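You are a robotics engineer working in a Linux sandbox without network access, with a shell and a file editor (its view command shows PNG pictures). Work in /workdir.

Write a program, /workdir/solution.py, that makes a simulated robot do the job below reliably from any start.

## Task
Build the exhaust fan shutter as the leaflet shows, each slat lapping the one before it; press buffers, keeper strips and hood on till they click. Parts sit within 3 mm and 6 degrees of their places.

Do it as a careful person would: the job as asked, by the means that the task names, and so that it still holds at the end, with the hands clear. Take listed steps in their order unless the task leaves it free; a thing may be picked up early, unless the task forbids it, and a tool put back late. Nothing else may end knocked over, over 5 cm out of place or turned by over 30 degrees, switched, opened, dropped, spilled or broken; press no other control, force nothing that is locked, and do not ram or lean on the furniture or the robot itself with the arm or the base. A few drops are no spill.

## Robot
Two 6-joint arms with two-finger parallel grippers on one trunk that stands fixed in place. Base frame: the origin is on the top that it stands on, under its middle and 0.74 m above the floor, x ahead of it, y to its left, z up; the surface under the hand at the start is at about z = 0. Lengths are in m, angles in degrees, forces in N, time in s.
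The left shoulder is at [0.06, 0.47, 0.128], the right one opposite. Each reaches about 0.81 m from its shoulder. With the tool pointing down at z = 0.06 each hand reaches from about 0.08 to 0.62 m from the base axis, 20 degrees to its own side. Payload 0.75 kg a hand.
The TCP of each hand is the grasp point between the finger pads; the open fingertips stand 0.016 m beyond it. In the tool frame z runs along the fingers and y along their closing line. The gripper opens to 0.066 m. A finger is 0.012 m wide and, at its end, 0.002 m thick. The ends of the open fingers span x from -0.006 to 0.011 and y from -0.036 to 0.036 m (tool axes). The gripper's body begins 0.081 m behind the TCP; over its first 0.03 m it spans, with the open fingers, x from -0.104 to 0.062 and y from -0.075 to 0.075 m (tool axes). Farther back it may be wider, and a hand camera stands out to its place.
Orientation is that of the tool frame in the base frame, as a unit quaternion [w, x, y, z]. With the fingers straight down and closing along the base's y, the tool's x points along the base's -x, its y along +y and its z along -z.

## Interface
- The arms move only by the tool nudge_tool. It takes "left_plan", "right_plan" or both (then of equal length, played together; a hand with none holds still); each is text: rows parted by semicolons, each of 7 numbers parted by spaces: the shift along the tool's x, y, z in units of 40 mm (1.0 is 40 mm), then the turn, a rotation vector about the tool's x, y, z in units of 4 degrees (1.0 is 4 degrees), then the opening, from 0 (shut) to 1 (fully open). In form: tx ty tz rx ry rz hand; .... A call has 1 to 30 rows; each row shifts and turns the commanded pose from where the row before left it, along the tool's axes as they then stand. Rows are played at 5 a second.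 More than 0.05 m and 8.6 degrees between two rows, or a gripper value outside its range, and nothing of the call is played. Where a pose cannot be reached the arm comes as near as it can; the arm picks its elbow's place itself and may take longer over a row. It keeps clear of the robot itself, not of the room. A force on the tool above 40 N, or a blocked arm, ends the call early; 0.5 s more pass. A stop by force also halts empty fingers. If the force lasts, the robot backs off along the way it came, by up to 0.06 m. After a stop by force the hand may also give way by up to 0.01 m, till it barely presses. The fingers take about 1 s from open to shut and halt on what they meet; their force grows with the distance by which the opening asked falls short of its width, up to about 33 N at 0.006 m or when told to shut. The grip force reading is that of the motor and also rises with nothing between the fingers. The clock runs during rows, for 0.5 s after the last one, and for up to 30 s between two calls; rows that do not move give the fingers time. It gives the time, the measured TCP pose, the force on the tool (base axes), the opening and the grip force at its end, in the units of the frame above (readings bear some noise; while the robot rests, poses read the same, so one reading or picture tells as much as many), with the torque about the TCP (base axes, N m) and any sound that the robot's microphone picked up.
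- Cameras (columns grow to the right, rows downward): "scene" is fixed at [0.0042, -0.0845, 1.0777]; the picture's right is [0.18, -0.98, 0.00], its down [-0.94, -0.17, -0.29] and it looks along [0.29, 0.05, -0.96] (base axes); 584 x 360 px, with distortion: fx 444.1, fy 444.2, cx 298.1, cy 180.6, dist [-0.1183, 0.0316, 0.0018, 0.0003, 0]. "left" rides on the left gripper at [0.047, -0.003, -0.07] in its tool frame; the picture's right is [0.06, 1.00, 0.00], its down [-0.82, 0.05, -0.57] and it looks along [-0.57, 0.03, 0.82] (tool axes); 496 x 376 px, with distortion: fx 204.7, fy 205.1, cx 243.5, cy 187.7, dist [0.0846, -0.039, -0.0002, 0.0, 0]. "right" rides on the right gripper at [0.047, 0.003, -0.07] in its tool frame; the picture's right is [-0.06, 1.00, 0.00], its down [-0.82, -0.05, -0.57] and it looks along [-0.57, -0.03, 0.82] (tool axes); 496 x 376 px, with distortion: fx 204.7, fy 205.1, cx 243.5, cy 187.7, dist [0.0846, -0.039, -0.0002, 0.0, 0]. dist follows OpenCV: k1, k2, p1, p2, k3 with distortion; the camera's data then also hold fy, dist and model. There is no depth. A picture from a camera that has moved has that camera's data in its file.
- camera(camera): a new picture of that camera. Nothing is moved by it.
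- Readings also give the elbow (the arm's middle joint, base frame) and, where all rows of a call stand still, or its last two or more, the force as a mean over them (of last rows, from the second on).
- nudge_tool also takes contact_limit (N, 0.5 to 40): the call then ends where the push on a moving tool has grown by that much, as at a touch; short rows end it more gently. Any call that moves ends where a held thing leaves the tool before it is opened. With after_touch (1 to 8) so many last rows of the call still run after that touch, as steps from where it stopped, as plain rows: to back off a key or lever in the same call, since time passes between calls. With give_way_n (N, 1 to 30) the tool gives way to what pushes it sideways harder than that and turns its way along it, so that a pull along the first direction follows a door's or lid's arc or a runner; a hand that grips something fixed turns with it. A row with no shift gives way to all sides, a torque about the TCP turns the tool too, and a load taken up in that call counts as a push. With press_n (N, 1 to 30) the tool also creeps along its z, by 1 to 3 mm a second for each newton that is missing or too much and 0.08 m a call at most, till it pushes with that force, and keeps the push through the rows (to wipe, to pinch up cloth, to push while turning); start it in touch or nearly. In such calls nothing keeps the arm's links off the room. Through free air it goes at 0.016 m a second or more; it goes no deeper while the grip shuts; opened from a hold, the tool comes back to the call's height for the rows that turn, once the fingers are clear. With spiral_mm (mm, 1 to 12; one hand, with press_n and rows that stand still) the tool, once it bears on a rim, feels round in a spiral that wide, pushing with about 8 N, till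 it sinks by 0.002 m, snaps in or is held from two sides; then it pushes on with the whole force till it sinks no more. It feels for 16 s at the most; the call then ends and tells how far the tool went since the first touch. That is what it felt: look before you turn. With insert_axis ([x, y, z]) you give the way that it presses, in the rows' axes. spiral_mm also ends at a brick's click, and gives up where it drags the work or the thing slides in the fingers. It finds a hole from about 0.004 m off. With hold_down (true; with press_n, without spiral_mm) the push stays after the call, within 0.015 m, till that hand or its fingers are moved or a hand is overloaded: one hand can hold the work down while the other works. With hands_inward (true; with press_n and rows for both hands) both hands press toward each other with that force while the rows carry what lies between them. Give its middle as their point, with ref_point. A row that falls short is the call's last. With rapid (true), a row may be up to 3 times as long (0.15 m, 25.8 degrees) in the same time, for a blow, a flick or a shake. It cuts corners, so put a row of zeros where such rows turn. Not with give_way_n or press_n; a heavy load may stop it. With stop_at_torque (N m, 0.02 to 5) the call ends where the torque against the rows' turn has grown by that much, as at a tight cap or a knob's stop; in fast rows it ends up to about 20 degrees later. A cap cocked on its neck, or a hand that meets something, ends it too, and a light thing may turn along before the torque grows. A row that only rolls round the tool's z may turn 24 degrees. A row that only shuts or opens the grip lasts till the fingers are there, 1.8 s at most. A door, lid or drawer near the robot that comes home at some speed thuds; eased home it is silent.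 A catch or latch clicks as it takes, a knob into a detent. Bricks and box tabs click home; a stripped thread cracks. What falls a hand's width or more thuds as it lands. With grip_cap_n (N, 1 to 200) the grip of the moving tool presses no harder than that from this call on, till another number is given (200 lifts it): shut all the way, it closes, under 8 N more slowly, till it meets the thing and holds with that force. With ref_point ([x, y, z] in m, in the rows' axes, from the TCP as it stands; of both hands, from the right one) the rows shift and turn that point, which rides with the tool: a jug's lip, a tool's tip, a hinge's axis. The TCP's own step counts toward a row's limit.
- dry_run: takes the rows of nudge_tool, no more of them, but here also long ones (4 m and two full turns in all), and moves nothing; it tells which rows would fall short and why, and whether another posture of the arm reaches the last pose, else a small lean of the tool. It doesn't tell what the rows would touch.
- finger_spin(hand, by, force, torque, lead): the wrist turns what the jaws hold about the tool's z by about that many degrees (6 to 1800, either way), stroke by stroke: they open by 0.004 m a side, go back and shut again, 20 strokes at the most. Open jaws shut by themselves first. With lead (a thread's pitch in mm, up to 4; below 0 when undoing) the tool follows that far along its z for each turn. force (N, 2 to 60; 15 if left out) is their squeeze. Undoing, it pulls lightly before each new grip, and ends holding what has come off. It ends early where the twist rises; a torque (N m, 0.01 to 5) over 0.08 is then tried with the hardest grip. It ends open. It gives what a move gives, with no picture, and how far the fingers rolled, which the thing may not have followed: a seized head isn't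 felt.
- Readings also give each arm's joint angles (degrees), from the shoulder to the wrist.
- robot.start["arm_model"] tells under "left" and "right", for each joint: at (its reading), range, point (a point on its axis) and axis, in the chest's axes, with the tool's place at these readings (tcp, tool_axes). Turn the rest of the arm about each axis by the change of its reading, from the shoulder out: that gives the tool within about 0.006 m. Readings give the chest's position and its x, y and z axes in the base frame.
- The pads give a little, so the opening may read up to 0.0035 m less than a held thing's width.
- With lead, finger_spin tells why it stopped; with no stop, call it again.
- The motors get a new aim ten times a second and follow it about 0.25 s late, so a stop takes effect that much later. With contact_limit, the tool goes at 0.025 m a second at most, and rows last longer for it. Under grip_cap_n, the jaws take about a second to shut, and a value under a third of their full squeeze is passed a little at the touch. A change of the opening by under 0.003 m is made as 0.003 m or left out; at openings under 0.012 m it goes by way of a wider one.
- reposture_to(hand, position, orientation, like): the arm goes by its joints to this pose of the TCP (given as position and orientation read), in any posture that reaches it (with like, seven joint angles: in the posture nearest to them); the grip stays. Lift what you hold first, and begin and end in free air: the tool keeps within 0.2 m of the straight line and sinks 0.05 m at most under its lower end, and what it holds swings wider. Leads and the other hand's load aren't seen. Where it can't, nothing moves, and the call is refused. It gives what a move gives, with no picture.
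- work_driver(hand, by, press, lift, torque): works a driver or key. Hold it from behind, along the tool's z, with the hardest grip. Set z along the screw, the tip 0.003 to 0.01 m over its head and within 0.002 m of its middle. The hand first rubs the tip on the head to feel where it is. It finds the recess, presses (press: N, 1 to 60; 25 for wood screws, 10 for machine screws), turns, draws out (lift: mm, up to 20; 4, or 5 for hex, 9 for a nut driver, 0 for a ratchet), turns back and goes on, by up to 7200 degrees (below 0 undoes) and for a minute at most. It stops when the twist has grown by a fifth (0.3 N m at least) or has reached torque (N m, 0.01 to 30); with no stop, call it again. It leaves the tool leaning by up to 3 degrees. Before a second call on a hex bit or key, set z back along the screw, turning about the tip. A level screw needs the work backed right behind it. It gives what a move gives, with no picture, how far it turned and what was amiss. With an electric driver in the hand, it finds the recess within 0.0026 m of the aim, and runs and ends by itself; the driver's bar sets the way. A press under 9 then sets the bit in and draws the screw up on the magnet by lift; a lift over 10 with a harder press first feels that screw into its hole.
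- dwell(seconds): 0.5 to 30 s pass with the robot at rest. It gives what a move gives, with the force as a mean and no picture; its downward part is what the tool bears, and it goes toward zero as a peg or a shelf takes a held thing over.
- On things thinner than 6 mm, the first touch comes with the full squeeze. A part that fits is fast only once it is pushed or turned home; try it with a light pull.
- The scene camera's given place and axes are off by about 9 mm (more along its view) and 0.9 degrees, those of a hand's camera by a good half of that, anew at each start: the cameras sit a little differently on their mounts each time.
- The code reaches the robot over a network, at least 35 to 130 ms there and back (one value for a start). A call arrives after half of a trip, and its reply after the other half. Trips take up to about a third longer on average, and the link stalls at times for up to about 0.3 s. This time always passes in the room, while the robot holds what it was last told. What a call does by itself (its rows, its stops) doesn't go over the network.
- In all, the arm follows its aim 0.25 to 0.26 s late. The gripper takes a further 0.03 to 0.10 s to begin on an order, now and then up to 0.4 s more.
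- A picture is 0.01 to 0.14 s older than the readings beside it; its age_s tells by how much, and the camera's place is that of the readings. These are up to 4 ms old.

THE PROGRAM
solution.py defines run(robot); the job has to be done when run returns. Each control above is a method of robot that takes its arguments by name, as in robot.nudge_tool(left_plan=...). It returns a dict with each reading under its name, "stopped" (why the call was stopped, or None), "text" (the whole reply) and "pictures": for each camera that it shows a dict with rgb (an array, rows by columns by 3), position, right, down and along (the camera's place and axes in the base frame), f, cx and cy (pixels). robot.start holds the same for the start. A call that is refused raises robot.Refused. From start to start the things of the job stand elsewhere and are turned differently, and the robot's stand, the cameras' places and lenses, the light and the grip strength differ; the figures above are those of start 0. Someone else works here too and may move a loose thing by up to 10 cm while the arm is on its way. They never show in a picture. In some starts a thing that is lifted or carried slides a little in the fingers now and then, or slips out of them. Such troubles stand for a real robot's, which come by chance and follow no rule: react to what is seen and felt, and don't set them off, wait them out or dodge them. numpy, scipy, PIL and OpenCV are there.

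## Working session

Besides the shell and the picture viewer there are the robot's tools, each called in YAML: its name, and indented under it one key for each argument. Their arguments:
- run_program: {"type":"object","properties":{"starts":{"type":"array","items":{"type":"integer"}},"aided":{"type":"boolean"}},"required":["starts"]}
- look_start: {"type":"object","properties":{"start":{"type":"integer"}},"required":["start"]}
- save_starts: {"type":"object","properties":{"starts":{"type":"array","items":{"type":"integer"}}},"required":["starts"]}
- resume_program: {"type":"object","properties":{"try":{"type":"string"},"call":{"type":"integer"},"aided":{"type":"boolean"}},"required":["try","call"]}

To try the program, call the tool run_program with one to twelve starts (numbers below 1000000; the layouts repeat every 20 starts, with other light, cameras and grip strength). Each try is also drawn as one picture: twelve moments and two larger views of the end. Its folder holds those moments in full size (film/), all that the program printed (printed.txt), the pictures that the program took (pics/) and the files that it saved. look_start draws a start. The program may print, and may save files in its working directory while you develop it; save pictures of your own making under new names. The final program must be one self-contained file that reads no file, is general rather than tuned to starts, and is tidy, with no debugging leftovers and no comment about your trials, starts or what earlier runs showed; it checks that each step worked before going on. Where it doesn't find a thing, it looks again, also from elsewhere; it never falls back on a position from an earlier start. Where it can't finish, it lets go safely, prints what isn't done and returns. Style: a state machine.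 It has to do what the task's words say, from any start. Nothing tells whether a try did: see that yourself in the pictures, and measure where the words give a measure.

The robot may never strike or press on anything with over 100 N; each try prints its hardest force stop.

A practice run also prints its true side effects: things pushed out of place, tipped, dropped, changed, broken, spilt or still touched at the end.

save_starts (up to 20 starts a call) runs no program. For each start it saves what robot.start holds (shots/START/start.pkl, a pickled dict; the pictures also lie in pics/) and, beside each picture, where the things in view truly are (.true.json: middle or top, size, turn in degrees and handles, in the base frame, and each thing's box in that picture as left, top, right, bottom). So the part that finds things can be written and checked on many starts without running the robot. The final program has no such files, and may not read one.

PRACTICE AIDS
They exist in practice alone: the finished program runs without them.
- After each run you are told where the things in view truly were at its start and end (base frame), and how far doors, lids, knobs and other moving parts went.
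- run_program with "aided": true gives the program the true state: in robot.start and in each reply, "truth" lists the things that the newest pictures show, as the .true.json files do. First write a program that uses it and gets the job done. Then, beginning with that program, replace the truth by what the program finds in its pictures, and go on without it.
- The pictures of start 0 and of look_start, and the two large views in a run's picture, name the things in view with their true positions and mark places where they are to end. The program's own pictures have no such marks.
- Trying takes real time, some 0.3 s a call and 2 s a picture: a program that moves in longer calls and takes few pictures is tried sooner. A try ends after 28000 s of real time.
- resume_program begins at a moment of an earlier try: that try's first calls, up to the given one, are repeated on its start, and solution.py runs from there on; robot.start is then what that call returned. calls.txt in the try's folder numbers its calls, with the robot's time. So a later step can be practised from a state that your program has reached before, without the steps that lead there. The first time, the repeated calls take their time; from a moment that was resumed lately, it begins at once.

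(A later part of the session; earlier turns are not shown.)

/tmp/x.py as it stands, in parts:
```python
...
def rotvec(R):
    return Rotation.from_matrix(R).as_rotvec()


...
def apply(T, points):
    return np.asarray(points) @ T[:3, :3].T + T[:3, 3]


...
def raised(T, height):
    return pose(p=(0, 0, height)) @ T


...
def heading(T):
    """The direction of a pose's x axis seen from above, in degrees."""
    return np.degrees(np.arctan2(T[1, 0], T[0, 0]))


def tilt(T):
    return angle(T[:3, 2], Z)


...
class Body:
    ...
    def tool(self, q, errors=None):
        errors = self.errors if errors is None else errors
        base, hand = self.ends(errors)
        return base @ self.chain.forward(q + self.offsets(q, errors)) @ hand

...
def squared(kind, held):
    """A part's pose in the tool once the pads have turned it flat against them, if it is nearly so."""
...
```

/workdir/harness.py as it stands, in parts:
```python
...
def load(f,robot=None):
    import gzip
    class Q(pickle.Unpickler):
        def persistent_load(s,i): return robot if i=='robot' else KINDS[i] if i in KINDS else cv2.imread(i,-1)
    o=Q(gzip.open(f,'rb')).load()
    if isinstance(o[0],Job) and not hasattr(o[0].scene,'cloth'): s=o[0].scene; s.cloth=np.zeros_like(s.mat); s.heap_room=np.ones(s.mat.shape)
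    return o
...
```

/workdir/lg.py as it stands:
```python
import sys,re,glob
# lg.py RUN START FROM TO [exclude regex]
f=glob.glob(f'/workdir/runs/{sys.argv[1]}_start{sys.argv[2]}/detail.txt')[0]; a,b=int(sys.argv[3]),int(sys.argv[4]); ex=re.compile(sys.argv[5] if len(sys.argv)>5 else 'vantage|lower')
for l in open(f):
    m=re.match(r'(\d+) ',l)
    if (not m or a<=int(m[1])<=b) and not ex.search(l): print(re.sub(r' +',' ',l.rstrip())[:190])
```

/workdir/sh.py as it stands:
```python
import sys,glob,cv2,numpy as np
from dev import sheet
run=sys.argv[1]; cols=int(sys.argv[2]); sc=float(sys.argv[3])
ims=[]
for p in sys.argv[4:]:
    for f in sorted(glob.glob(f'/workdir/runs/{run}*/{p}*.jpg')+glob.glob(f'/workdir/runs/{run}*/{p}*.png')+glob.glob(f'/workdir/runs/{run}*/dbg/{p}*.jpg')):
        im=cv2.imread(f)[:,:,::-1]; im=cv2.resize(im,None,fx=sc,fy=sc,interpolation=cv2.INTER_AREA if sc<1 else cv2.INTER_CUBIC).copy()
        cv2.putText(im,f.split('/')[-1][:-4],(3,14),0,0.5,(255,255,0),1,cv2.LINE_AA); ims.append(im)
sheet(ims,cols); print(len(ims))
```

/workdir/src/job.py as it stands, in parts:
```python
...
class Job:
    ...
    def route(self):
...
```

View /workdir/v/m.png

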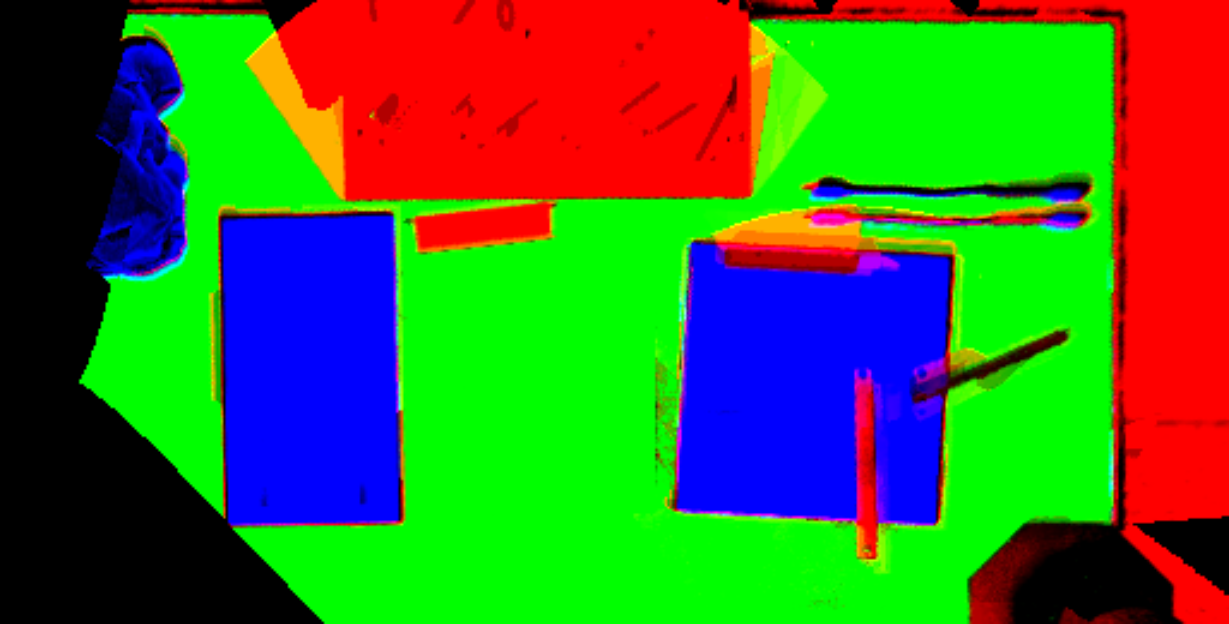

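```bash
cd /workdir; cat src/view.py src/shape.py
```

```text
from src.shape import *

MAT_COLOUR = np.array([105.0, 120.0, 98.0])


def ramp(x, zero, one):
    return np.clip((x - zero) / (one - zero), 0, 1)


def colour_gain(rgb):
    """The factors that bring a camera's colours to those in which the tints below are given."""
    pixels = cv2.blur(rgb, (3, 3))[::3, ::3].reshape(-1, 3) + 1.0
    red, blue = np.log(pixels[:, 0] / pixels[:, 1]), np.log(pixels[:, 2] / pixels[:, 1])
    mat = (red < -0.05) & (red > -0.28) & (blue < -0.05) & (blue > -0.35) & (pixels[:, 1] > 60)
    return MAT_COLOUR / np.median(pixels[mat], 0) if mat.sum() > 300 else np.ones(3)


def leverage(jac):
    """Weights, 1 on average, that let a few short edges count as much as many long ones."""
    weight = np.ones(len(jac))
    for _ in range(2):
        share = ((jac @ np.linalg.inv((jac.T * weight) @ jac / len(jac) + 0.5 * np.eye(6))) * jac).sum(1) + 1e-6
        weight = np.clip(weight * share / (weight * share).mean(), 0.2, 8)
    return weight / weight.mean()


def worth(fit):
    """How well a fit explains its picture: about 0.9 where it is the right one."""
    return 0 if fit is None else (2 * fit.match + fit.weakest + fit.colour - 0.01 * fit.strain ** 2) / 4


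class View:
    """One picture of a hand's camera. Points and poses here are in the camera's own axes."""

    def __init__(self, picture, gain):
        self.rgb = picture["rgb"]
        self.focal = np.array([picture["f"], picture["fy"]])
        self.centre = np.array([picture["cx"], picture["cy"]]) - 0.5
        self.dist = np.array(picture["dist"], float)
        self.image = cv2.GaussianBlur((self.rgb * gain).astype(np.float32), (0, 0), 0.6)
        self.free = np.zeros(self.rgb.shape[:2], np.uint8)
        self.free[3:-3, 3:-3] = 1
        self.maps, self.known, self.stance, self.changes = {}, {}, None, None

    @property
    def camera(self):
        """The camera's pose in the base frame, as well as it is known by now."""
        return self.stance.body.camera(self.stance.q)

    def project(self, points):
        x, y = (points[..., k] / np.maximum(points[..., 2], 1e-4) for k in (0, 1))
        r2 = np.minimum(x * x + y * y, 2.8)
        k1, k2, p1, p2, k3 = self.dist
        gain = 1 + r2 * (k1 + r2 * (k2 + r2 * k3)) + 2 * p1 * np.clip(y, -2, 2) + 2 * p2 * np.clip(x, -2, 2)
        pixels = np.stack([x * gain + p2 * r2, y * gain + p1 * r2], -1) * self.focal + self.centre
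        return np.where(points[..., 2:] > 0.005, np.clip(pixels, -5000, 5000), -5000)

    def rays(self, pixels):
        K = np.array([[self.focal[0], 0, self.centre[0]], [0, self.focal[1], self.centre[1]], [0, 0, 1]])
        flat = cv2.undistortPointsIter(np.array(pixels, float).reshape(-1, 1, 2), K, self.dist, None, None, (3, 30, 1e-9))
        return np.c_[flat[:, 0], np.ones(len(flat))]

    def hide(self, outline):
        points = np.linspace(outline, np.roll(outline, -1, 0), 4, endpoint=False, axis=1).reshape(-1, 3)
        points[:, 2] = np.maximum(points[:, 2], 6 * MM)
        cv2.fillPoly(self.free, [np.round(self.project(points)).astype(np.int32)], 0)

    def fill(self, image, points, value):
        if len(points) and points[:, 2].min() > 0.01:
            cv2.fillConvexPoly(image, cv2.convexHull(np.round(self.project(points)).astype(np.int32)), value)

    @staticmethod
    def read(image, pixels, method=cv2.INTER_LINEAR):
        if pixels.size == 0:
            return np.zeros(pixels.shape[:-1] + image.shape[2:])
        grid = pixels.astype(np.float32).reshape(len(pixels), -1, 2)
        return cv2.remap(image, grid, None, method).reshape(pixels.shape[:-1] + image.shape[2:])

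    def shows(self, pixels):
        return self.read(self.free, pixels, cv2.INTER_NEAREST) > 0

    def tint(self, name):
        """How well each pixel fits a tint, from 0 to 1."""
        if name not in self.maps:
            r, g, b = np.moveaxis(self.image, 2, 0)
            red, blue = np.log((r + 8) / (g + 8)), np.log((b + 8) / (g + 8))
            if name == "pale":
                found = ramp(red, -0.07, -0.02) * ramp(red, 0.19, 0.13) * ramp(g, 50, 75) * ramp(blue, -0.42, -0.32)
            elif name == "dark":
                found = ramp(red, 0.2, 0.13) * ramp(g, 170, 130) * ramp(blue, -0.22, -0.15)
                found = ramp(red, -0.10, -0.05) * np.maximum(found, ramp(g, 45, 32) * ramp(red, 0.7, 0.55))
            elif name == "black":
                found = ramp(g, 75, 50)
            elif name == "green":
                found = ramp(red, -0.24, -0.36)
            elif name == "mat":
                found = ramp(red, -0.03, -0.07) * ramp(red, -0.32, -0.26) * ramp(g, 30, 45)
            elif name == "cloth":
                found = ramp(red, 0.42, 0.5)
            elif name == "red":
                found = ramp(red, 0.5, 0.8) * ramp(red + blue, 0.1, 0.35)
            else:
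                found = ramp(red, 0.12, 0.18) * ramp(red, 0.62, 0.52) * ramp(blue, -0.25, -0.33)
            self.maps[name] = (found if self.changes is None or name == "black" else found * self.changes).astype(np.float32)
        return self.maps[name]

    def sought(self, name, blur=0.0):
        """A tint, less what known things account for. Pale things on pale ones show only by what has changed."""
        if (name, blur) not in self.maps:
            found = self.tint(name)
            if name in self.known and (name != "pale" or self.changes is None):
                found = found * (1 - cv2.dilate(self.known[name], np.ones((5, 5))))
            self.maps[name, blur] = cv2.GaussianBlur(found, (0, 0), blur) if blur else found
        return self.maps[name, blur]

    def discount(self, shape, T):
        """Notes which pixels a known shape at T accounts for."""
        self.maps = {}
        for solid, tint in enumerate(shape.tints[:-1]):
            points = apply(T, np.linspace(shape.heads[shape.owner == solid], shape.tails[shape.owner == solid], 5).reshape(-1, 3))
            self.fill(self.known.setdefault(tint, np.zeros_like(self.free)), points[points[:, 2] > 0.01], 1)

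    def keep_changes(self, earlier, motion, level):
        """Blanks the tints wherever an earlier view from about the same place shows the same.

        `motion` takes what lies at the height `level` back to where it lay then."""
        height, width = self.free.shape
        camera = self.camera
        rays = self.rays(np.stack(np.meshgrid(np.arange(width), np.arange(height)), -1)) @ camera[:3, :3].T
        points = camera[:3, 3] + rays * (level - camera[2, 3]) / np.minimum(rays[:, 2:], -1e-3)
        pixels = earlier.project(apply(inv(earlier.camera) @ motion, points)).reshape(height, width, 2)
        steps = [np.abs(np.log((self.image + 20) / (self.read(earlier.image, pixels + shift) + 20))).max(2)
                 for shift in itertools.product((-0.8, 0, 0.8), repeat=2)]
        changes = np.where(earlier.shows(pixels), ramp(np.min(steps, 0), 0.03, 0.09), 1).astype(np.float32)
        self.changes, self.maps = cv2.medianBlur(changes, 3), {}

    def edges(self, shape, T, blockers, spacing):
        """The edge points of a shape at T that no blocker hides, in its own axes. A blocker with no place rides on the shape."""
        points, across, rim = shape.edges(inv(T)[:3, 3], spacing / self.focal[0])
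        seen = self.shows(self.project(apply(T, points)))
        for other, place in blockers:
            place = T if place is None else place
            eye = inv(place)[:3, 3]
            seen &= other.cast(eye, apply(inv(place) @ T, points) - eye, -0.7 * MM)[0] > 1
        return points[seen], across[seen] / self.focal[0], rim[seen]

    def search(self, shape, T, spread, blockers, rng):
        """A few shifts of T, drawn within the covariance `spread`, at which the rims part the tint from the rest."""
        points, across, rim = self.edges(shape, T, blockers, shape.spacing)
        if rim.sum() < 8:
            return []
        root = np.linalg.cholesky(spread + 1e-12 * np.eye(6))
        jac = self.jacobian(T, points[rim], across[rim])[0] @ root
        picks = np.searchsorted(np.cumsum(leverage(jac)), (np.arange(90) + 0.5) / 90 * len(jac))
        points, across, jac = points[rim][picks] @ T[:3, :3].T, across[rim][picks] @ T[:3, :3].T, jac[picks]
        draws = rng.normal(size=(1500, 6)) * rng.uniform(0.3, 1.5, (1500, 1))
        for blur in (4.0, 3.0, 2.0, 1.2, 1.2):
            shifts = draws @ root.T
            turned = Rotation.from_rotvec(shifts[:, 3:]).as_matrix().transpose(0, 2, 1)
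            inner, outer = (self.project((points + s * (blur + 0.5) * across) @ turned + (T[:3, 3] + shifts[:, None, :3]))
                            for s in (-1, 1))
            image = self.sought(shape.tint, blur * 0.7)
            contrast = (self.read(image, inner) - self.read(image, outer)) * (self.shows(inner) & self.shows(outer))
            best = np.argsort(0.006 * (draws ** 2).sum(1) - contrast.mean(1))
            kept = []
            for draw in draws[best[:150]]:
                if all(np.abs(jac @ (draw - other)).mean() > 0.7 * blur for other in kept) and len(kept) < 10:
                    kept.append(draw)
            local = np.linalg.cholesky(np.linalg.inv(jac.T @ jac / len(jac) / (0.6 * blur) ** 2 + 6 * np.eye(6)))
            draws = np.vstack([kept] + [k + rng.normal(size=(n, 6)) @ local.T * rng.uniform(0.3, 1, (n, 1))
                                        for k, n in zip(kept, (200, 120, 80) + (40,) * 7)])
        return [root @ draw for draw in kept[:3]]

    def jacobian(self, T, points, across):
        """How each edge moves across itself (px) as T is nudged; also its pixels and its normals there."""
        at = apply(T, points)
        pixels = self.project(at)
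        along = unit(self.project(at + 1e-4 * unit(np.cross(at, across @ T[:3, :3].T))) - pixels)
        normals = along[:, ::-1] * (1, -1)
        normals *= np.sign(((self.project(at + across @ T[:3, :3].T) - pixels) * normals).sum(1))[:, None]
        slope = np.stack([((self.project(at + 1e-5 * axis) - pixels) * normals).sum(1) / 1e-5 for axis in (X, Y, Z)], 1)
        return np.c_[slope, np.cross(at - T[:3, 3], slope)], pixels, normals

    def steps(self, pixels, normals, rim, tint, reach):
        """Where along each normal the colour makes a step, and how likely each step is the edge sought."""
        offsets = np.arange(-reach - 1, reach + 1.01, 0.5)
        line = pixels[:, None] + normals[:, None] * offsets[:, None]
        colours = sum(self.read(self.image, line + k * normals[:, None, ::-1] * (1, -1), cv2.INTER_CUBIC) for k in (-1, 0, 1)) / 3
        slope = np.linalg.norm(colours[:, 2:] - colours[:, :-2], axis=2)
        before, here, after = slope[:, :-2], slope[:, 1:-1], slope[:, 2:]
        peak = (here > before) & (here >= after) & self.shows(line[:, 2:-2])
        where = offsets[2:-2] + peak * 0.25 * (before - after) / np.minimum(before - 2 * here + after, -1e-6)
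        weight = peak * ramp(here / (colours[:, 2:-2].mean(2) + 40), 0.025, 0.11)
        inside = self.read(self.tint(tint), line[:, 2:-2] - 1.8 * normals[:, None])
        return where, weight * np.where(rim[:, None], 0.15 + 0.85 * inside, 1)

    def refine(self, shape, T0, spread, blockers, shift):
        """Pulls the shape's edges, from T0 nudged by `shift`, onto the picture's."""
        T, prior = nudged(T0, shift), np.linalg.inv(spread + 1e-12 * np.eye(6))
        scale = np.repeat([3 * MM, np.radians(3)], 3)
        for widths in ((2.5, 2.0, 1.5, 1.2), (1.2, 1.0, 0.8, 0.8)):
            points, across, rim = self.edges(shape, T, blockers, shape.spacing)
            if len(points) < 8:
                return None
            jac, pixels, normals = self.jacobian(T, points, across)
            where, weight = self.steps(pixels, normals, rim, shape.tint, 2 * widths[0] + 1)
            worth = leverage(jac * scale) * np.where(rim, 1, 0.6)
            step, pull = np.zeros(6), prior @ gap(T0, T)
            for width in widths:
                like = weight * np.exp(-0.5 * ((where - (jac @ step)[:, None]) / width) ** 2)
                total = like.sum(1)
                found, trust = (like * where).sum(1) / (total + 1e-9), total / (total + 0.15)
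                weighted = jac.T * trust * worth / max(1, len(jac) / 50) / (0.6 * width) ** 2
                step = np.linalg.solve(weighted @ jac + prior, weighted @ found + pull)
            alone = step + np.linalg.solve(weighted @ jac + 0.02 * prior, weighted @ (found - jac @ step))
            T, measured = nudged(T, step), nudged(T, alone)
        miss, worth = gap(T, T0), worth / worth.sum()
        close = np.minimum(1.15 * trust, 1) * np.exp(-0.5 * ((found - jac @ step) / 1.2) ** 2)
        inside = self.read(self.tint(shape.tint), pixels + normals * (jac @ step - 1.5)[:, None])
        slack = 0.3 * np.diag(scale ** -2)
        weakest = eigh((jac.T * worth * close) @ jac + slack, (jac.T * worth) @ jac + slack, eigvals_only=True)[0]
        return SimpleNamespace(T=T, measured=measured, information=weighted @ jac, count=len(jac), match=worth @ close,
                               weakest=weakest, colour=(worth * rim) @ inside / (worth @ rim + 1e-9),
                               strain=np.sqrt(miss @ prior @ miss))

    def fit(self, shape, T, spread, blockers=(), enough=0.0):
        """The pose near T, within the covariance `spread`, at which the shape best explains the picture; or None.

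        While the best fit is not worth `enough`, it starts again from a little way to each side."""
        shifts = [np.zeros(6)]
        if np.sqrt(np.trace(spread[:3, :3]) + 0.08 ** 2 * np.trace(spread[3:, 3:])) / T[2, 3] * self.focal[0] > 2:
            shifts += self.search(shape, T, spread, blockers, np.random.default_rng(0))
        best = max((self.refine(shape, T, spread, blockers, shift) for shift in shifts), key=worth)
        for reach in (2 * MM, 4 * MM):
            if best and worth(best) < enough:
                shifts = [gap(best.T, T) + side * reach * spread[k] / spread[k, k] for k in (0, 1) for side in (-1, 1)]
                best = max([best] + [self.refine(shape, T, spread, blockers, shift) for shift in shifts], key=worth)
        return best
from src.geom import *


def prism(axis, low, high, profile, tint):
    """A convex profile, given in the two axes that follow `axis`, drawn out along it. Lengths are in mm."""
    profile = np.array(profile, float)
    n = len(profile)
    corners = np.zeros((2 * n, 3))
    corners[:, [(axis + 1) % 3, (axis + 2) % 3]] = np.tile(profile, (2, 1))
    corners[:, axis] = np.repeat(sorted((low, high)), n)
    corners *= MM
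    along, i = np.eye(3)[axis], np.arange(n)
    normals = unit(np.cross(corners[(i + 1) % n] - corners[i], along))
    normals *= np.sign(((corners[i] - corners.mean(0)) * normals).sum(1))[:, None]
    normals = np.vstack([normals, -along, along])
    edges = np.vstack([np.c_[i, (i + 1) % n, i, [n] * n], np.c_[n + i, n + (i + 1) % n, i, [n + 1] * n],
                       np.c_[i, n + i, i, (i - 1) % n]])
    return SimpleNamespace(corners=corners, normals=normals, levels=(corners @ normals.T).max(0), edges=edges, tint=tint)


def box(x0, x1, y0, y1, z0, z1, tint):
    return prism(2, z0, z1, [(x0, y0), (x1, y0), (x1, y1), (x0, y1)], tint)


def rod(axis, low, high, a, b, radius, tint, sides=12):
    around = np.arange(sides) * 2 * np.pi / sides
    radius *= (1 + 1 / np.cos(np.pi / sides)) / 2
    return prism(axis, low, high, np.c_[a + radius * np.cos(around), b + radius * np.sin(around)], tint)


def moved(solid, T):
    corners, normals = apply(T, solid.corners), solid.normals @ T[:3, :3].T
    return SimpleNamespace(corners=corners, normals=normals, levels=(corners @ normals.T).max(0), edges=solid.edges, tint=solid.tint)


class Shape:
    """A thing's form as a union of convex solids, with what is needed to foretell its edges in a picture."""

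    def __init__(self, solids, spacing=4.0):
        self.spacing = spacing
        faces = max(len(s.levels) for s in solids)
        self.tint = solids[0].tint
        self.tints = np.array([s.tint for s in solids] + [""])
        self.normals = np.array([np.resize(s.normals, (faces, 3)) for s in solids])
        self.levels = np.array([np.resize(s.levels, faces) for s in solids])
        self.corners = np.vstack([s.corners for s in solids])
        self.low = np.array([s.corners.min(0) for s in solids])
        self.high = np.array([s.corners.max(0) for s in solids])
        self.heads, self.tails = (np.vstack([s.corners[s.edges[:, k]] for s in solids]) for k in (0, 1))
        self.faces = [np.vstack([s.normals[s.edges[:, k]] for s in solids]) for k in (2, 3)]
        self.owner = np.concatenate([[i] * len(s.edges) for i, s in enumerate(solids)])

    def clearance(self, points):
        """Roughly how far outside the shape each point lies; below zero inside it."""
        near = np.all((self.low < points.max(0) + 0.01) & (self.high > points.min(0) - 0.01), 1)
        if not near.any():
            return np.full(len(points), 0.01)
        return (self.normals[near] @ points.T - self.levels[near, :, None]).max(1).min(0)

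    def cast(self, eye, rays, shrink=0.0):
        """For each ray: how far along it the shape is met, which solid is met, and the normal there."""
        with np.errstate(all="ignore"):
            a, b = (self.low + min(shrink, 0) - eye) / rays[:, None], (self.high - min(shrink, 0) - eye) / rays[:, None]
            ray, solid = np.nonzero(np.minimum(a, b).max(2) <= np.maximum(a, b).min(2))
            slope = np.einsum("nkj,nj->nk", self.normals[solid], rays[ray])
            reach = (self.levels - shrink - self.normals @ eye)[solid] / slope
        enter = np.where(slope < 0, reach, -np.inf)
        face, enter, leave = enter.argmax(1), enter.max(1), np.where(slope >= 0, reach, np.inf).min(1)
        hits = np.nonzero((enter < leave) & (enter > 0))[0]
        hits = hits[np.argsort(-enter[hits])]
        depth, met, normal = np.full(len(rays), 9.0), np.full(len(rays), -1), np.zeros((len(rays), 3))
        depth[ray[hits]], met[ray[hits]] = enter[hits], solid[hits]
        normal[ray[hits]] = self.normals[solid[hits], face[hits]]
        return depth, met, normal

    def edges(self, eye, spacing):
        """Points on the edges that show from `eye`, about `spacing` radians apart.

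        Returns the points, the way across each edge (one radian long, outward at a rim), and whether it is a rim:
        a place where the shape's own tint ends."""
        front = [((eye - self.heads) * n).sum(1) > 0 for n in self.faces]
        sharp = (self.faces[0] * self.faces[1]).sum(1) < 0.8
        edge = np.nonzero((front[0] != front[1]) | (front[0] & front[1] & sharp))[0]
        span, sight = self.tails - self.heads, (self.tails + self.heads) / 2 - eye
        length = (np.linalg.norm(np.cross(span, sight), axis=1) / (sight * sight).sum(1))[edge]
        count = np.floor(length / spacing + edge * 0.618 % 1).astype(int)
        edge = np.repeat(edge, count)
        share = (np.arange(len(edge)) - np.repeat(np.cumsum(count) - count, count) + 0.5) / np.repeat(count, count)
        points = self.heads[edge] + span[edge] * share[:, None]
        rays = points - eye
        across = unit(np.cross(rays, span[edge])) * np.linalg.norm(rays, axis=1)[:, None]
        sides = [rays - 0.003 * across, rays + 0.003 * across]
        (depth0, met0, normal0), (depth1, met1, normal1) = (self.cast(eye, s) for s in sides)
        step = np.abs(((sides[0] * depth0[:, None] - sides[1] * depth1[:, None]) * normal0).sum(1)) > 1.2 * MM
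        tint0, tint1 = self.tints[met0], self.tints[met1]
        shows = (self.cast(eye, rays, 0.05 * MM)[0] > 0.998) & ((met0 == self.owner[edge]) | (met1 == self.owner[edge]))
        shows &= ((normal0 * normal1).sum(1) < 0.8) | step | (tint0 != tint1)
        rim = (tint0 == self.tint) != (tint1 == self.tint)
        across[tint0 != self.tint] *= -1
        self.last = (edge[shows], share[shows])  #DEV
        return points[shows], across[shows], rim[shows]
```

```bash
cd /workdir; python lg.py 037 214 40 100 'settle'; cat runs/037_start214/printed.txt
```

```text
41 sight frame W0.93 m0.93 w0.88 c0.99 s0.7 n835 [ 1.2 -0.5 0. -0.4 -0.1 0.1]
41 vantage right 3.21 (0, 0, 27, 0, np.float64(0.19))
43 sight frame W0.91 m0.91 w0.84 c1.00 s0.3 n754 [ 0.2 0.1 0.3 -0. 0.1 0. ]
43 vantage right 4.07 (-45, 0, 27, 0, np.float64(0.19))
45 sight frame W0.93 m0.92 w0.88 c1.00 s0.3 n729 [-0. -0.1 -0.1 -0.1 0. 0. ]
45 STATE pick frame 0 t=107.6 real=181
45 pick left 2.17 1 0 10 0 0 0.013
49 sight frame W0.90 m0.90 w0.81 c0.99 s0.4 n592 [ 0.5 -0.4 -0.1 0. -0.1 0. ]
51 lower 40.2 [ 0.13 0.99 40.19 -0.22 0.19 0.2 ] F [0.1 0.3 1.3]
52 lower 35.7 [ 0.25 -0.76 35.75 -0.33 0.2 0.07] F [-0.3 0.3 1.4]
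53 lower 31.9 [ 0.05 -0.25 31.94 0.11 0.42 0.11] F [0. 0. 1.2]
54 lower 27.7 [-0.04 -0.24 27.76 0.25 0.54 0.14] F [-0.2 0. 0.9]
55 lower 23 [-0.47 0.1 23.14 0.79 0.85 0.09] F [0. 1.1 0.1]
56 lower 20.1 [-0.51 -0.92 20.15 0.04 0.74 0.04] F [-0.8 -0.5 1.3]
57 lower 14.9 [-0.51 0.84 14.98 -0.18 0.51 -0.19] F [ 0.6 -0.5 1.5]
58 lower 11.2 [ 0.62 0.08 11.23 -0.41 0.4 -0.09] F [-0.3 -0.7 1.5]
59 lower 4.86 [ 0.01 0.87 4.94 0.19 0.72 -0.24] F [-0.6 1. 1.1]
60 lower 0.933 [ 0.11 0.9 1.03 0.5 0.85 -0.22] F [-1.1 1.4 0.4]
61 lower 0.163 [ 0.32 0.49 0.26 0.41 0.85 -0.22] F [-0.3 0.8 1.3]
62 grip 19.8 20
64 held W0.80 m0.79 w0.63 c0.99 s0.3 n324 [-0.6 -0.3 -0.5 0.3 0. 0.1]
64 STATE route frame 0 t=142.7 real=226
64 route 0 12.1
64 STATE set_down frame 0 t=142.7 real=226
69 lower 19.3 [ 0.77 -0.76 19.29 -0.08 -0.14 0.34] F [-1.3 1.7 1.3]
70 lower 15.9 [ 0.58 0.19 15.91 -0.16 -0.22 0.44] F [ 1. -0.7 0.3]
71 lower 13.9 [-0.01 0.41 13.83 -0.3 -0.23 0.46] F [ 0.9 -0.5 -2.2]
72 lower 12.4 [ 0.12 1.01 12.34 -0.37 -0.29 0.55] F [0.9 0.3 4.1]
73 lower 11.7 [ 0.02 1.24 11.64 -0.46 -0.37 0.64] F [-0.3 2.3 10.5]
77 STATE find frame 0 t=177.5 real=282
77 leads [(0.34, [0.434, 0.251]), (0.28, [0.257, 0.224]), (0.27, [0.338, -0.229])]
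77 vantage left 6.57 (0, 0, 27, 0, np.float64(0.25))
80 examine frame 0.56 90 0.723 [69, 69, 59, 53, 52] at [274, 44, 22] -179 0
80 vantage left 6.4 (0, 0, 27, -20, np.float64(0.25))
82 examine frame 0.636 0 0.852 [78, 78, 78, 63, 51, 51] at [274, 45, 23] -179 0
82 vantage left 7.34 (20, -15, 27, 0, np.float64(0.19))
84 examine frame 0.553 0 0.598 [75, 73, 73, 59, 45, 44] at [276, 44, 23] -179 0
84 sight frame W0.68 m0.87 w0.64 c0.97 s8.0 n644 [ 0.3 0.2 4.8 2. 0.5 -0.3]
84 sight frame W0.81 m0.87 w0.79 c1.00 s5.4 n648 [-0.4 0. 4. 1.2 0. -0.3]
84 sight frame W0.69 m0.71 w0.46 c0.99 s3.0 n584 [-1.1 -0.3 2.1 0.3 0.1 0.2]
84 STATE calibrate frame 0 t=206.7 real=338
84 vantage left 3.14 (0, 0, 27, 0, np.float64(0.22))
86 sight frame W0.70 m0.72 w0.44 c1.00 s3.0 n715 [ 0.8 0.3 1.9 0.3 0.1 -0.1]
86 sight frame W0.70 m0.73 w0.45 c1.00 s3.4 n718 [ 0.8 0.3 2.2 0.3 0.1 -0.1]
86 sight frame W0.70 m0.73 w0.45 c1.00 s3.2 n716 [ 0. 0. 2.1 0.3 0.1 -0. ]
86 sight frame W0.70 m0.72 w0.45 c0.99 s3.0 n715 [-0. 0. 2. 0.2 0.1 0. ]
86 sight frame W0.70 m0.73 w0.44 c1.00 s3.3 n714 [ 0. 0. 2.2 0.3 0.1 -0. ]
86 sight frame W0.70 m0.72 w0.45 c0.99 s3.0 n715 [-0.1 -0. 2. 0.2 0.1 0. ]
86 sight frame W0.70 m0.73 w0.45 c1.00 s3.3 n714 [ 0. 0. 2.2 0.3 0.1 -0. ]
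86 vantage left 4.14 (0, -15, 27, 0, np.float64(0.22))
88 sight frame W0.79 m0.86 w0.79 c0.99 s6.0 n678 [-0.1 0.4 2.6 1.4 0.2 -0.1]
89 vantage right 4.52 (20, 0, 18, 0, np.float64(0.28))
91 sight frame W0.82 m0.88 w0.82 c1.00 s5.2 n575 [ 0.8 -0.3 4. 1.3 0.2 -0.3]
91 vantage right 5.71 (-20, -15, 27, 0, np.float64(0.28))
93 sight frame W0.81 m0.81 w0.76 c0.99 s3.7 n638 [ 0.9 0.7 2.4 1. 0.1 -0.2]
93 STATE find insect screen 0 t=243.1 real=385
93 leads [(0.65, [0.314, -0.205])]
93 vantage right 4 (0, 0, 27, 0, np.float64(0.28))
95 examine insect screen 0.472 90 0.806 [81, 81, 61] at [311, -207, 13] 90 2
95 vantage right 4 (0, 0, 27, 0, np.float64(0.28))
97 examine insect screen 0.523 90 0.782 [79, 79, 79, 62] at [312, -207, 14] 90 2
97 vantage right 3.57 (0, 0, 27, 0, np.float64(0.25))
99 examine insect screen 0.724 90 0.873 [82, 82, 82, 65] at [313, -207, 17] 90 1
99 sight insect screen W0.88 m0.92 w0.86 c0.80 s0.8 n340 [ 1.8 0.4 2.5 0.2 -0.5 0.1]
99 sight insect screen W0.78 m0.89 w0.79 c0.57 s0.4 n331 [-0.7 -0.9 -1.4 -0.2 0.2 -0. ]
99 sight insect screen W0.80 m0.90 w0.81 c0.61 s0.9 n354 [-1.5 -0.6 -4.3 -0.7 0.6 -0.1]
99 check [[103.4, 247.4, 8.5], [-169.0, 247.1, 9.9]] 0.625 False
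99 STATE pick insect screen 0 t=258.7 real=407
99 pick right 4.65 -1 0.018 10 0 0 0.013
294 buffer, pick: something is in the fingers' way
312 buffer, pick: something is in the fingers' way
386 buffer, pick: something is in the fingers' way
403 buffer, pick: something is in the fingers' way
462 Not done: buffer, slat, slat, slat, slat, slat, keeper strip, keeper strip, hood
end: seated 2 calls 465 t 1017.3 real 1597 cpu 175 MB 268
```

```bash
cd /workdir; ls runs/037_start214/film runs/037_start214/pics | head -60; python sh.py 037_start214 3 0.85 pics/049 pics/064 pics/080 film/0[1-3]
```

```text
runs/037_start214/film:
00_0s.png
01_41s.png
02_75s.png
03_118s.png
04_155s.png
05_234s.png
06_297s.png
07_417s.png
08_532s.png
09_749s.png
10_889s.png
11_1017s.png

runs/037_start214/pics:
000_left.json
000_left.png
000_right.json
000_right.png
000_scene.json
000_scene.png
004_right.json
004_right.png
006_right.json
006_right.png
009_right.json
009_right.png
011_right.json
011_right.png
013_right.json
013_right.png
017_left.json
017_left.png
020_left.json
020_left.png
022_left.json
022_left.png
025_left.json
025_left.png
027_left.json
027_left.png
030_left.json
030_left.png
033_left.json
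033_left.png
036_left.json
036_left.png
038_left.json
038_left.png
041_left.json
041_left.png
045_left.json
045_left.png
051_right.json
051_right.png
054_right.json
054_right.png
057_right.json
057_right.png
060_right.json
3
```

View /workdir/v/m.png

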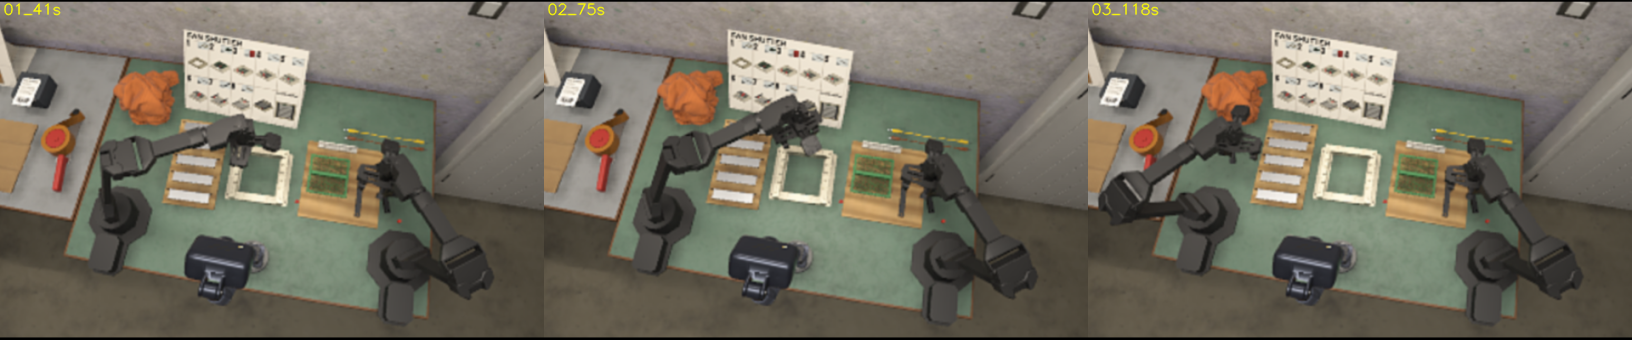

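```bash
cd /workdir; python sh.py 037_start214 3 0.9 film/03 film/04 film/05; cp v/m.png v/m1.png; python sh.py 037_start214 3 0.5 0049 0064 0080;  cat > t51.py <<'E'
from harness import *
job,_=load('runs/037_start214/ck/0064_set_down.pkl')
h=job.hand
print('held',job.held[:3,3]*1e3,np.degrees(rotvec(job.held[:3,:3])),'T',h.T[:3,3],'frame now',(h.T@job.held)[:3,3],heading(h.T@job.held),tilt(h.T@job.held),'target',job.target[:3,3],heading(job.target))
T=job.target@inv(squared(FRAME,job.held)); job.scene.frame=None
way=job.plan.route(h,raised(T,0.03),apply(job.held,FRAME.corners))
for q in way:
    P=h.tool(q)@job.held; c=apply(P,FRAME.corners)
    print(np.degrees(q).round(0),(P[:3,3]*1e3).round(),round(heading(P)),round(tilt(P)),'low',(c[:,2].min()*1e3).round())
for n,k,o in pickle.load(open('runs/037_start214/moves.pkl','rb')):
    if 62<n<78: print(n,len(k['left_plan'].split(';')),o['t'],o['left_position'],o['left_wrist_force'],o['left_torque'],o['left_gripper_width'],o['stopped'])
E
python t51.py
```

```text
3
3
held [ 0.43 80.26 28.08] [122.7  122.55  10.16] T [0.27 0.11 0.07] frame now [0.28 0.03 0.04] -88.97659639258127 1.6650734401214704 target [0.28 0.04 0.  ] 180.0
[  64.   15.   99.  -11.   65. -113.] [278.  34.  53.] -89 2 low 51.0
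[  64.   14.   97.  -11.   67. -114.] [278.  34.  69.] -89 2 low 67.0
[  64.   13.   96.  -11.   69. -114.] [278.  34.  77.] -89 2 low 75.0
[  63.   14.   96.  -11.   69. -114.] [282.  34.  77.] -89 2 low 75.0
[  63.   14.   96.  -11.   69. -115.] [286.  34.  77.] -89 2 low 75.0
[  63.   14.   96.  -10.   69. -112.] [290.  34.  78.] -86 1 low 77.0
[  62.   14.   96.  -10.   69. -107.] [297.  35.  80.] -81 1 low 80.0
[ 62.  14.  96. -10.  69. -99.] [308.  37.  82.] -72 2 low 78.0
[ 62.  14.  96.  -9.  68. -91.] [319.  42.  83.] -64 3 low 76.0
[ 62.  14.  96.  -9.  68. -83.] [329.  47.  85.] -56 5 low 74.0
[ 62.  14.  96.  -8.  68. -75.] [338.  55.  86.] -47 6 low 72.0
[ 61.  13.  96.  -8.  68. -67.] [346.  63.  87.] -39 8 low 70.0
[ 61.  13.  96.  -7.  68. -59.] [352.  73.  87.] -31 9 low 67.0
[ 61.  13.  96.  -7.  68. -51.] [357.  83.  88.] -22 10 low 65.0
[ 61.  13.  96.  -6.  67. -43.] [361.  94.  87.] -14 11 low 63.0
[ 61.  13.  97.  -6.  67. -35.] [362. 106.  87.] -5 12 low 61.0
[ 60.  13.  97.  -5.  67. -27.] [362. 117.  86.] 3 13 low 59.0
[ 60.  13.  97.  -5.  67. -19.] [361. 129.  85.] 12 13 low 58.0
[ 60.  13.  97.  -4.  67. -11.] [357. 140.  84.] 20 14 low 57.0
[60. 13. 97. -4. 66. -3.] [352. 150.  82.] 28 14 low 56.0
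[60. 13. 97. -3. 66.  6.] [346. 160.  81.] 37 15 low 56.0
[59. 13. 97. -3. 66. 14.] [338. 169.  79.] 45 15 low 56.0
[59. 13. 97. -2. 66. 22.] [329. 176.  77.] 54 15 low 52.0
[59. 12. 98. -2. 66. 30.] [319. 182.  76.] 62 15 low 48.0
[59. 12. 98. -2. 66. 38.] [308. 187.  74.] 70 14 low 46.0
[59. 12. 98. -1. 65. 46.] [297. 189.  73.] 79 14 low 44.0
[58. 12. 98. -1. 65. 54.] [285. 191.  72.] 87 13 low 43.0
[58. 12. 98. -0. 65. 62.] [273. 190.  71.] 96 13 low 42.0
[58. 12. 98.  0. 65. 70.] [261. 188.  70.] 104 12 low 43.0
[58. 12. 98.  1. 65. 78.] [250. 184.  70.] 113 11 low 44.0
[58. 12. 98.  1. 64. 86.] [239. 178.  70.] 121 10 low 47.0
[57. 12. 99.  2. 64. 94.] [230. 171.  70.] 130 9 low 50.0
[ 57.  12.  99.   2.  64. 102.] [221. 163.  71.] 138 8 low 54.0
[ 57.  12.  99.   3.  64. 110.] [214. 153.  72.] 147 6 low 58.0
[ 57.  12.  99.   3.  63. 118.] [208. 143.  73.] 155 5 low 63.0
[ 57.  11.  99.   4.  63. 126.] [203. 132.  75.] 163 3 low 69.0
[ 56.  11.  99.   4.  63. 134.] [201. 120.  77.] 172 2 low 74.0
[ 56.  11.  99.   4.  63. 139.] [200. 112.  79.] 177 1 low 78.0
[ 56.  11. 100.   5.  63. 142.] [200. 108.  79.] -180 0 low 80.0
[ 56.  13.  97.   5.  63. 142.] [208. 101.  79.] -180 0 low 80.0
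[ 55.  17.  92.   5.  65. 141.] [225.  87.  78.] -180 0 low 79.0
[ 54.  23.  83.   5.  68. 140.] [250.  66.  76.] -180 0 low 77.0
[ 53.  27.  76.   5.  70. 140.] [267.  52.  75.] -180 0 low 76.0
[ 53.  29.  73.   5.  72. 140.] [275.  45.  74.] -180 0 low 75.0
[ 53.  30.  74.   5.  70. 140.] [275.  45.  63.] -180 0 low 64.0
[ 53.  31.  76.   5.  66. 139.] [275.  45.  41.] -180 0 low 42.0
[ 53.  32.  77.   5.  65. 139.] [275.  45.  30.] -180 0 low 31.0
63 7 142.7 [0.2754, 0.1128, 0.0745] [0.1, -1.0, -8.2] [0.44, -0.03, 0.02] 0.0198 None
65 30 155.3 [0.2809, 0.1132, 0.106] [1.2, -2.1, -7.5] [-0.2, 0.42, -0.01] 0.0207 None
66 30 161.9 [0.2832, 0.1142, 0.1074] [2.7, -2.7, -5.4] [-0.15, -0.36, -0.03] 0.0207 None
67 17 165.9 [0.3574, 0.0516, 0.0568] [-0.2, -0.6, -3.2] [0.22, -0.18, 0.1] 0.02 None
68 4 167.3 [0.357, 0.0488, 0.041] [0.3, 1.1, -1.7] [-0.03, 0.18, 0.01] 0.0198 None
69 2 168.3 [0.3571, 0.0486, 0.04] [-1.3, 1.7, 1.3] [-0.1, 0.13, -0.02] 0.0198 None
70 2 169.3 [0.3569, 0.0495, 0.0366] [1.0, -0.7, 0.3] [-0.14, 0.04, 0.08] 0.0198 None
71 2 170.3 [0.3563, 0.0497, 0.0345] [0.9, -0.5, -2.2] [-0.12, 0.01, 0.11] 0.0198 None
72 2 171.3 [0.3564, 0.0503, 0.033] [0.9, 0.3, 4.1] [0.0, 0.33, 0.01] 0.0198 None
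73 2 172.3 [0.3563, 0.0505, 0.0323] [-0.3, 2.3, 10.5] [0.19, 0.47, 0.06] 0.0198 None
74 2 173.3 [0.3561, 0.0503, 0.033] [1.1, -0.7, -5.6] [0.06, -0.11, 0.16] 0.0198 None
75 2 174.3 [0.356, 0.0499, 0.0331] [2.5, -1.6, -2.0] [0.26, 0.34, 0.04] 0.0198 None
76 3 175.7 [0.3555, 0.0498, 0.0331] [0.1, 0.3, -0.6] [-0.05, -0.1, 0.01] 0.0286 None
77 6 177.5 [0.3536, 0.0522, 0.0662] [0.2, -0.3, -2.2] [-0.11, -0.05, 0.02] 0.0286 None
```

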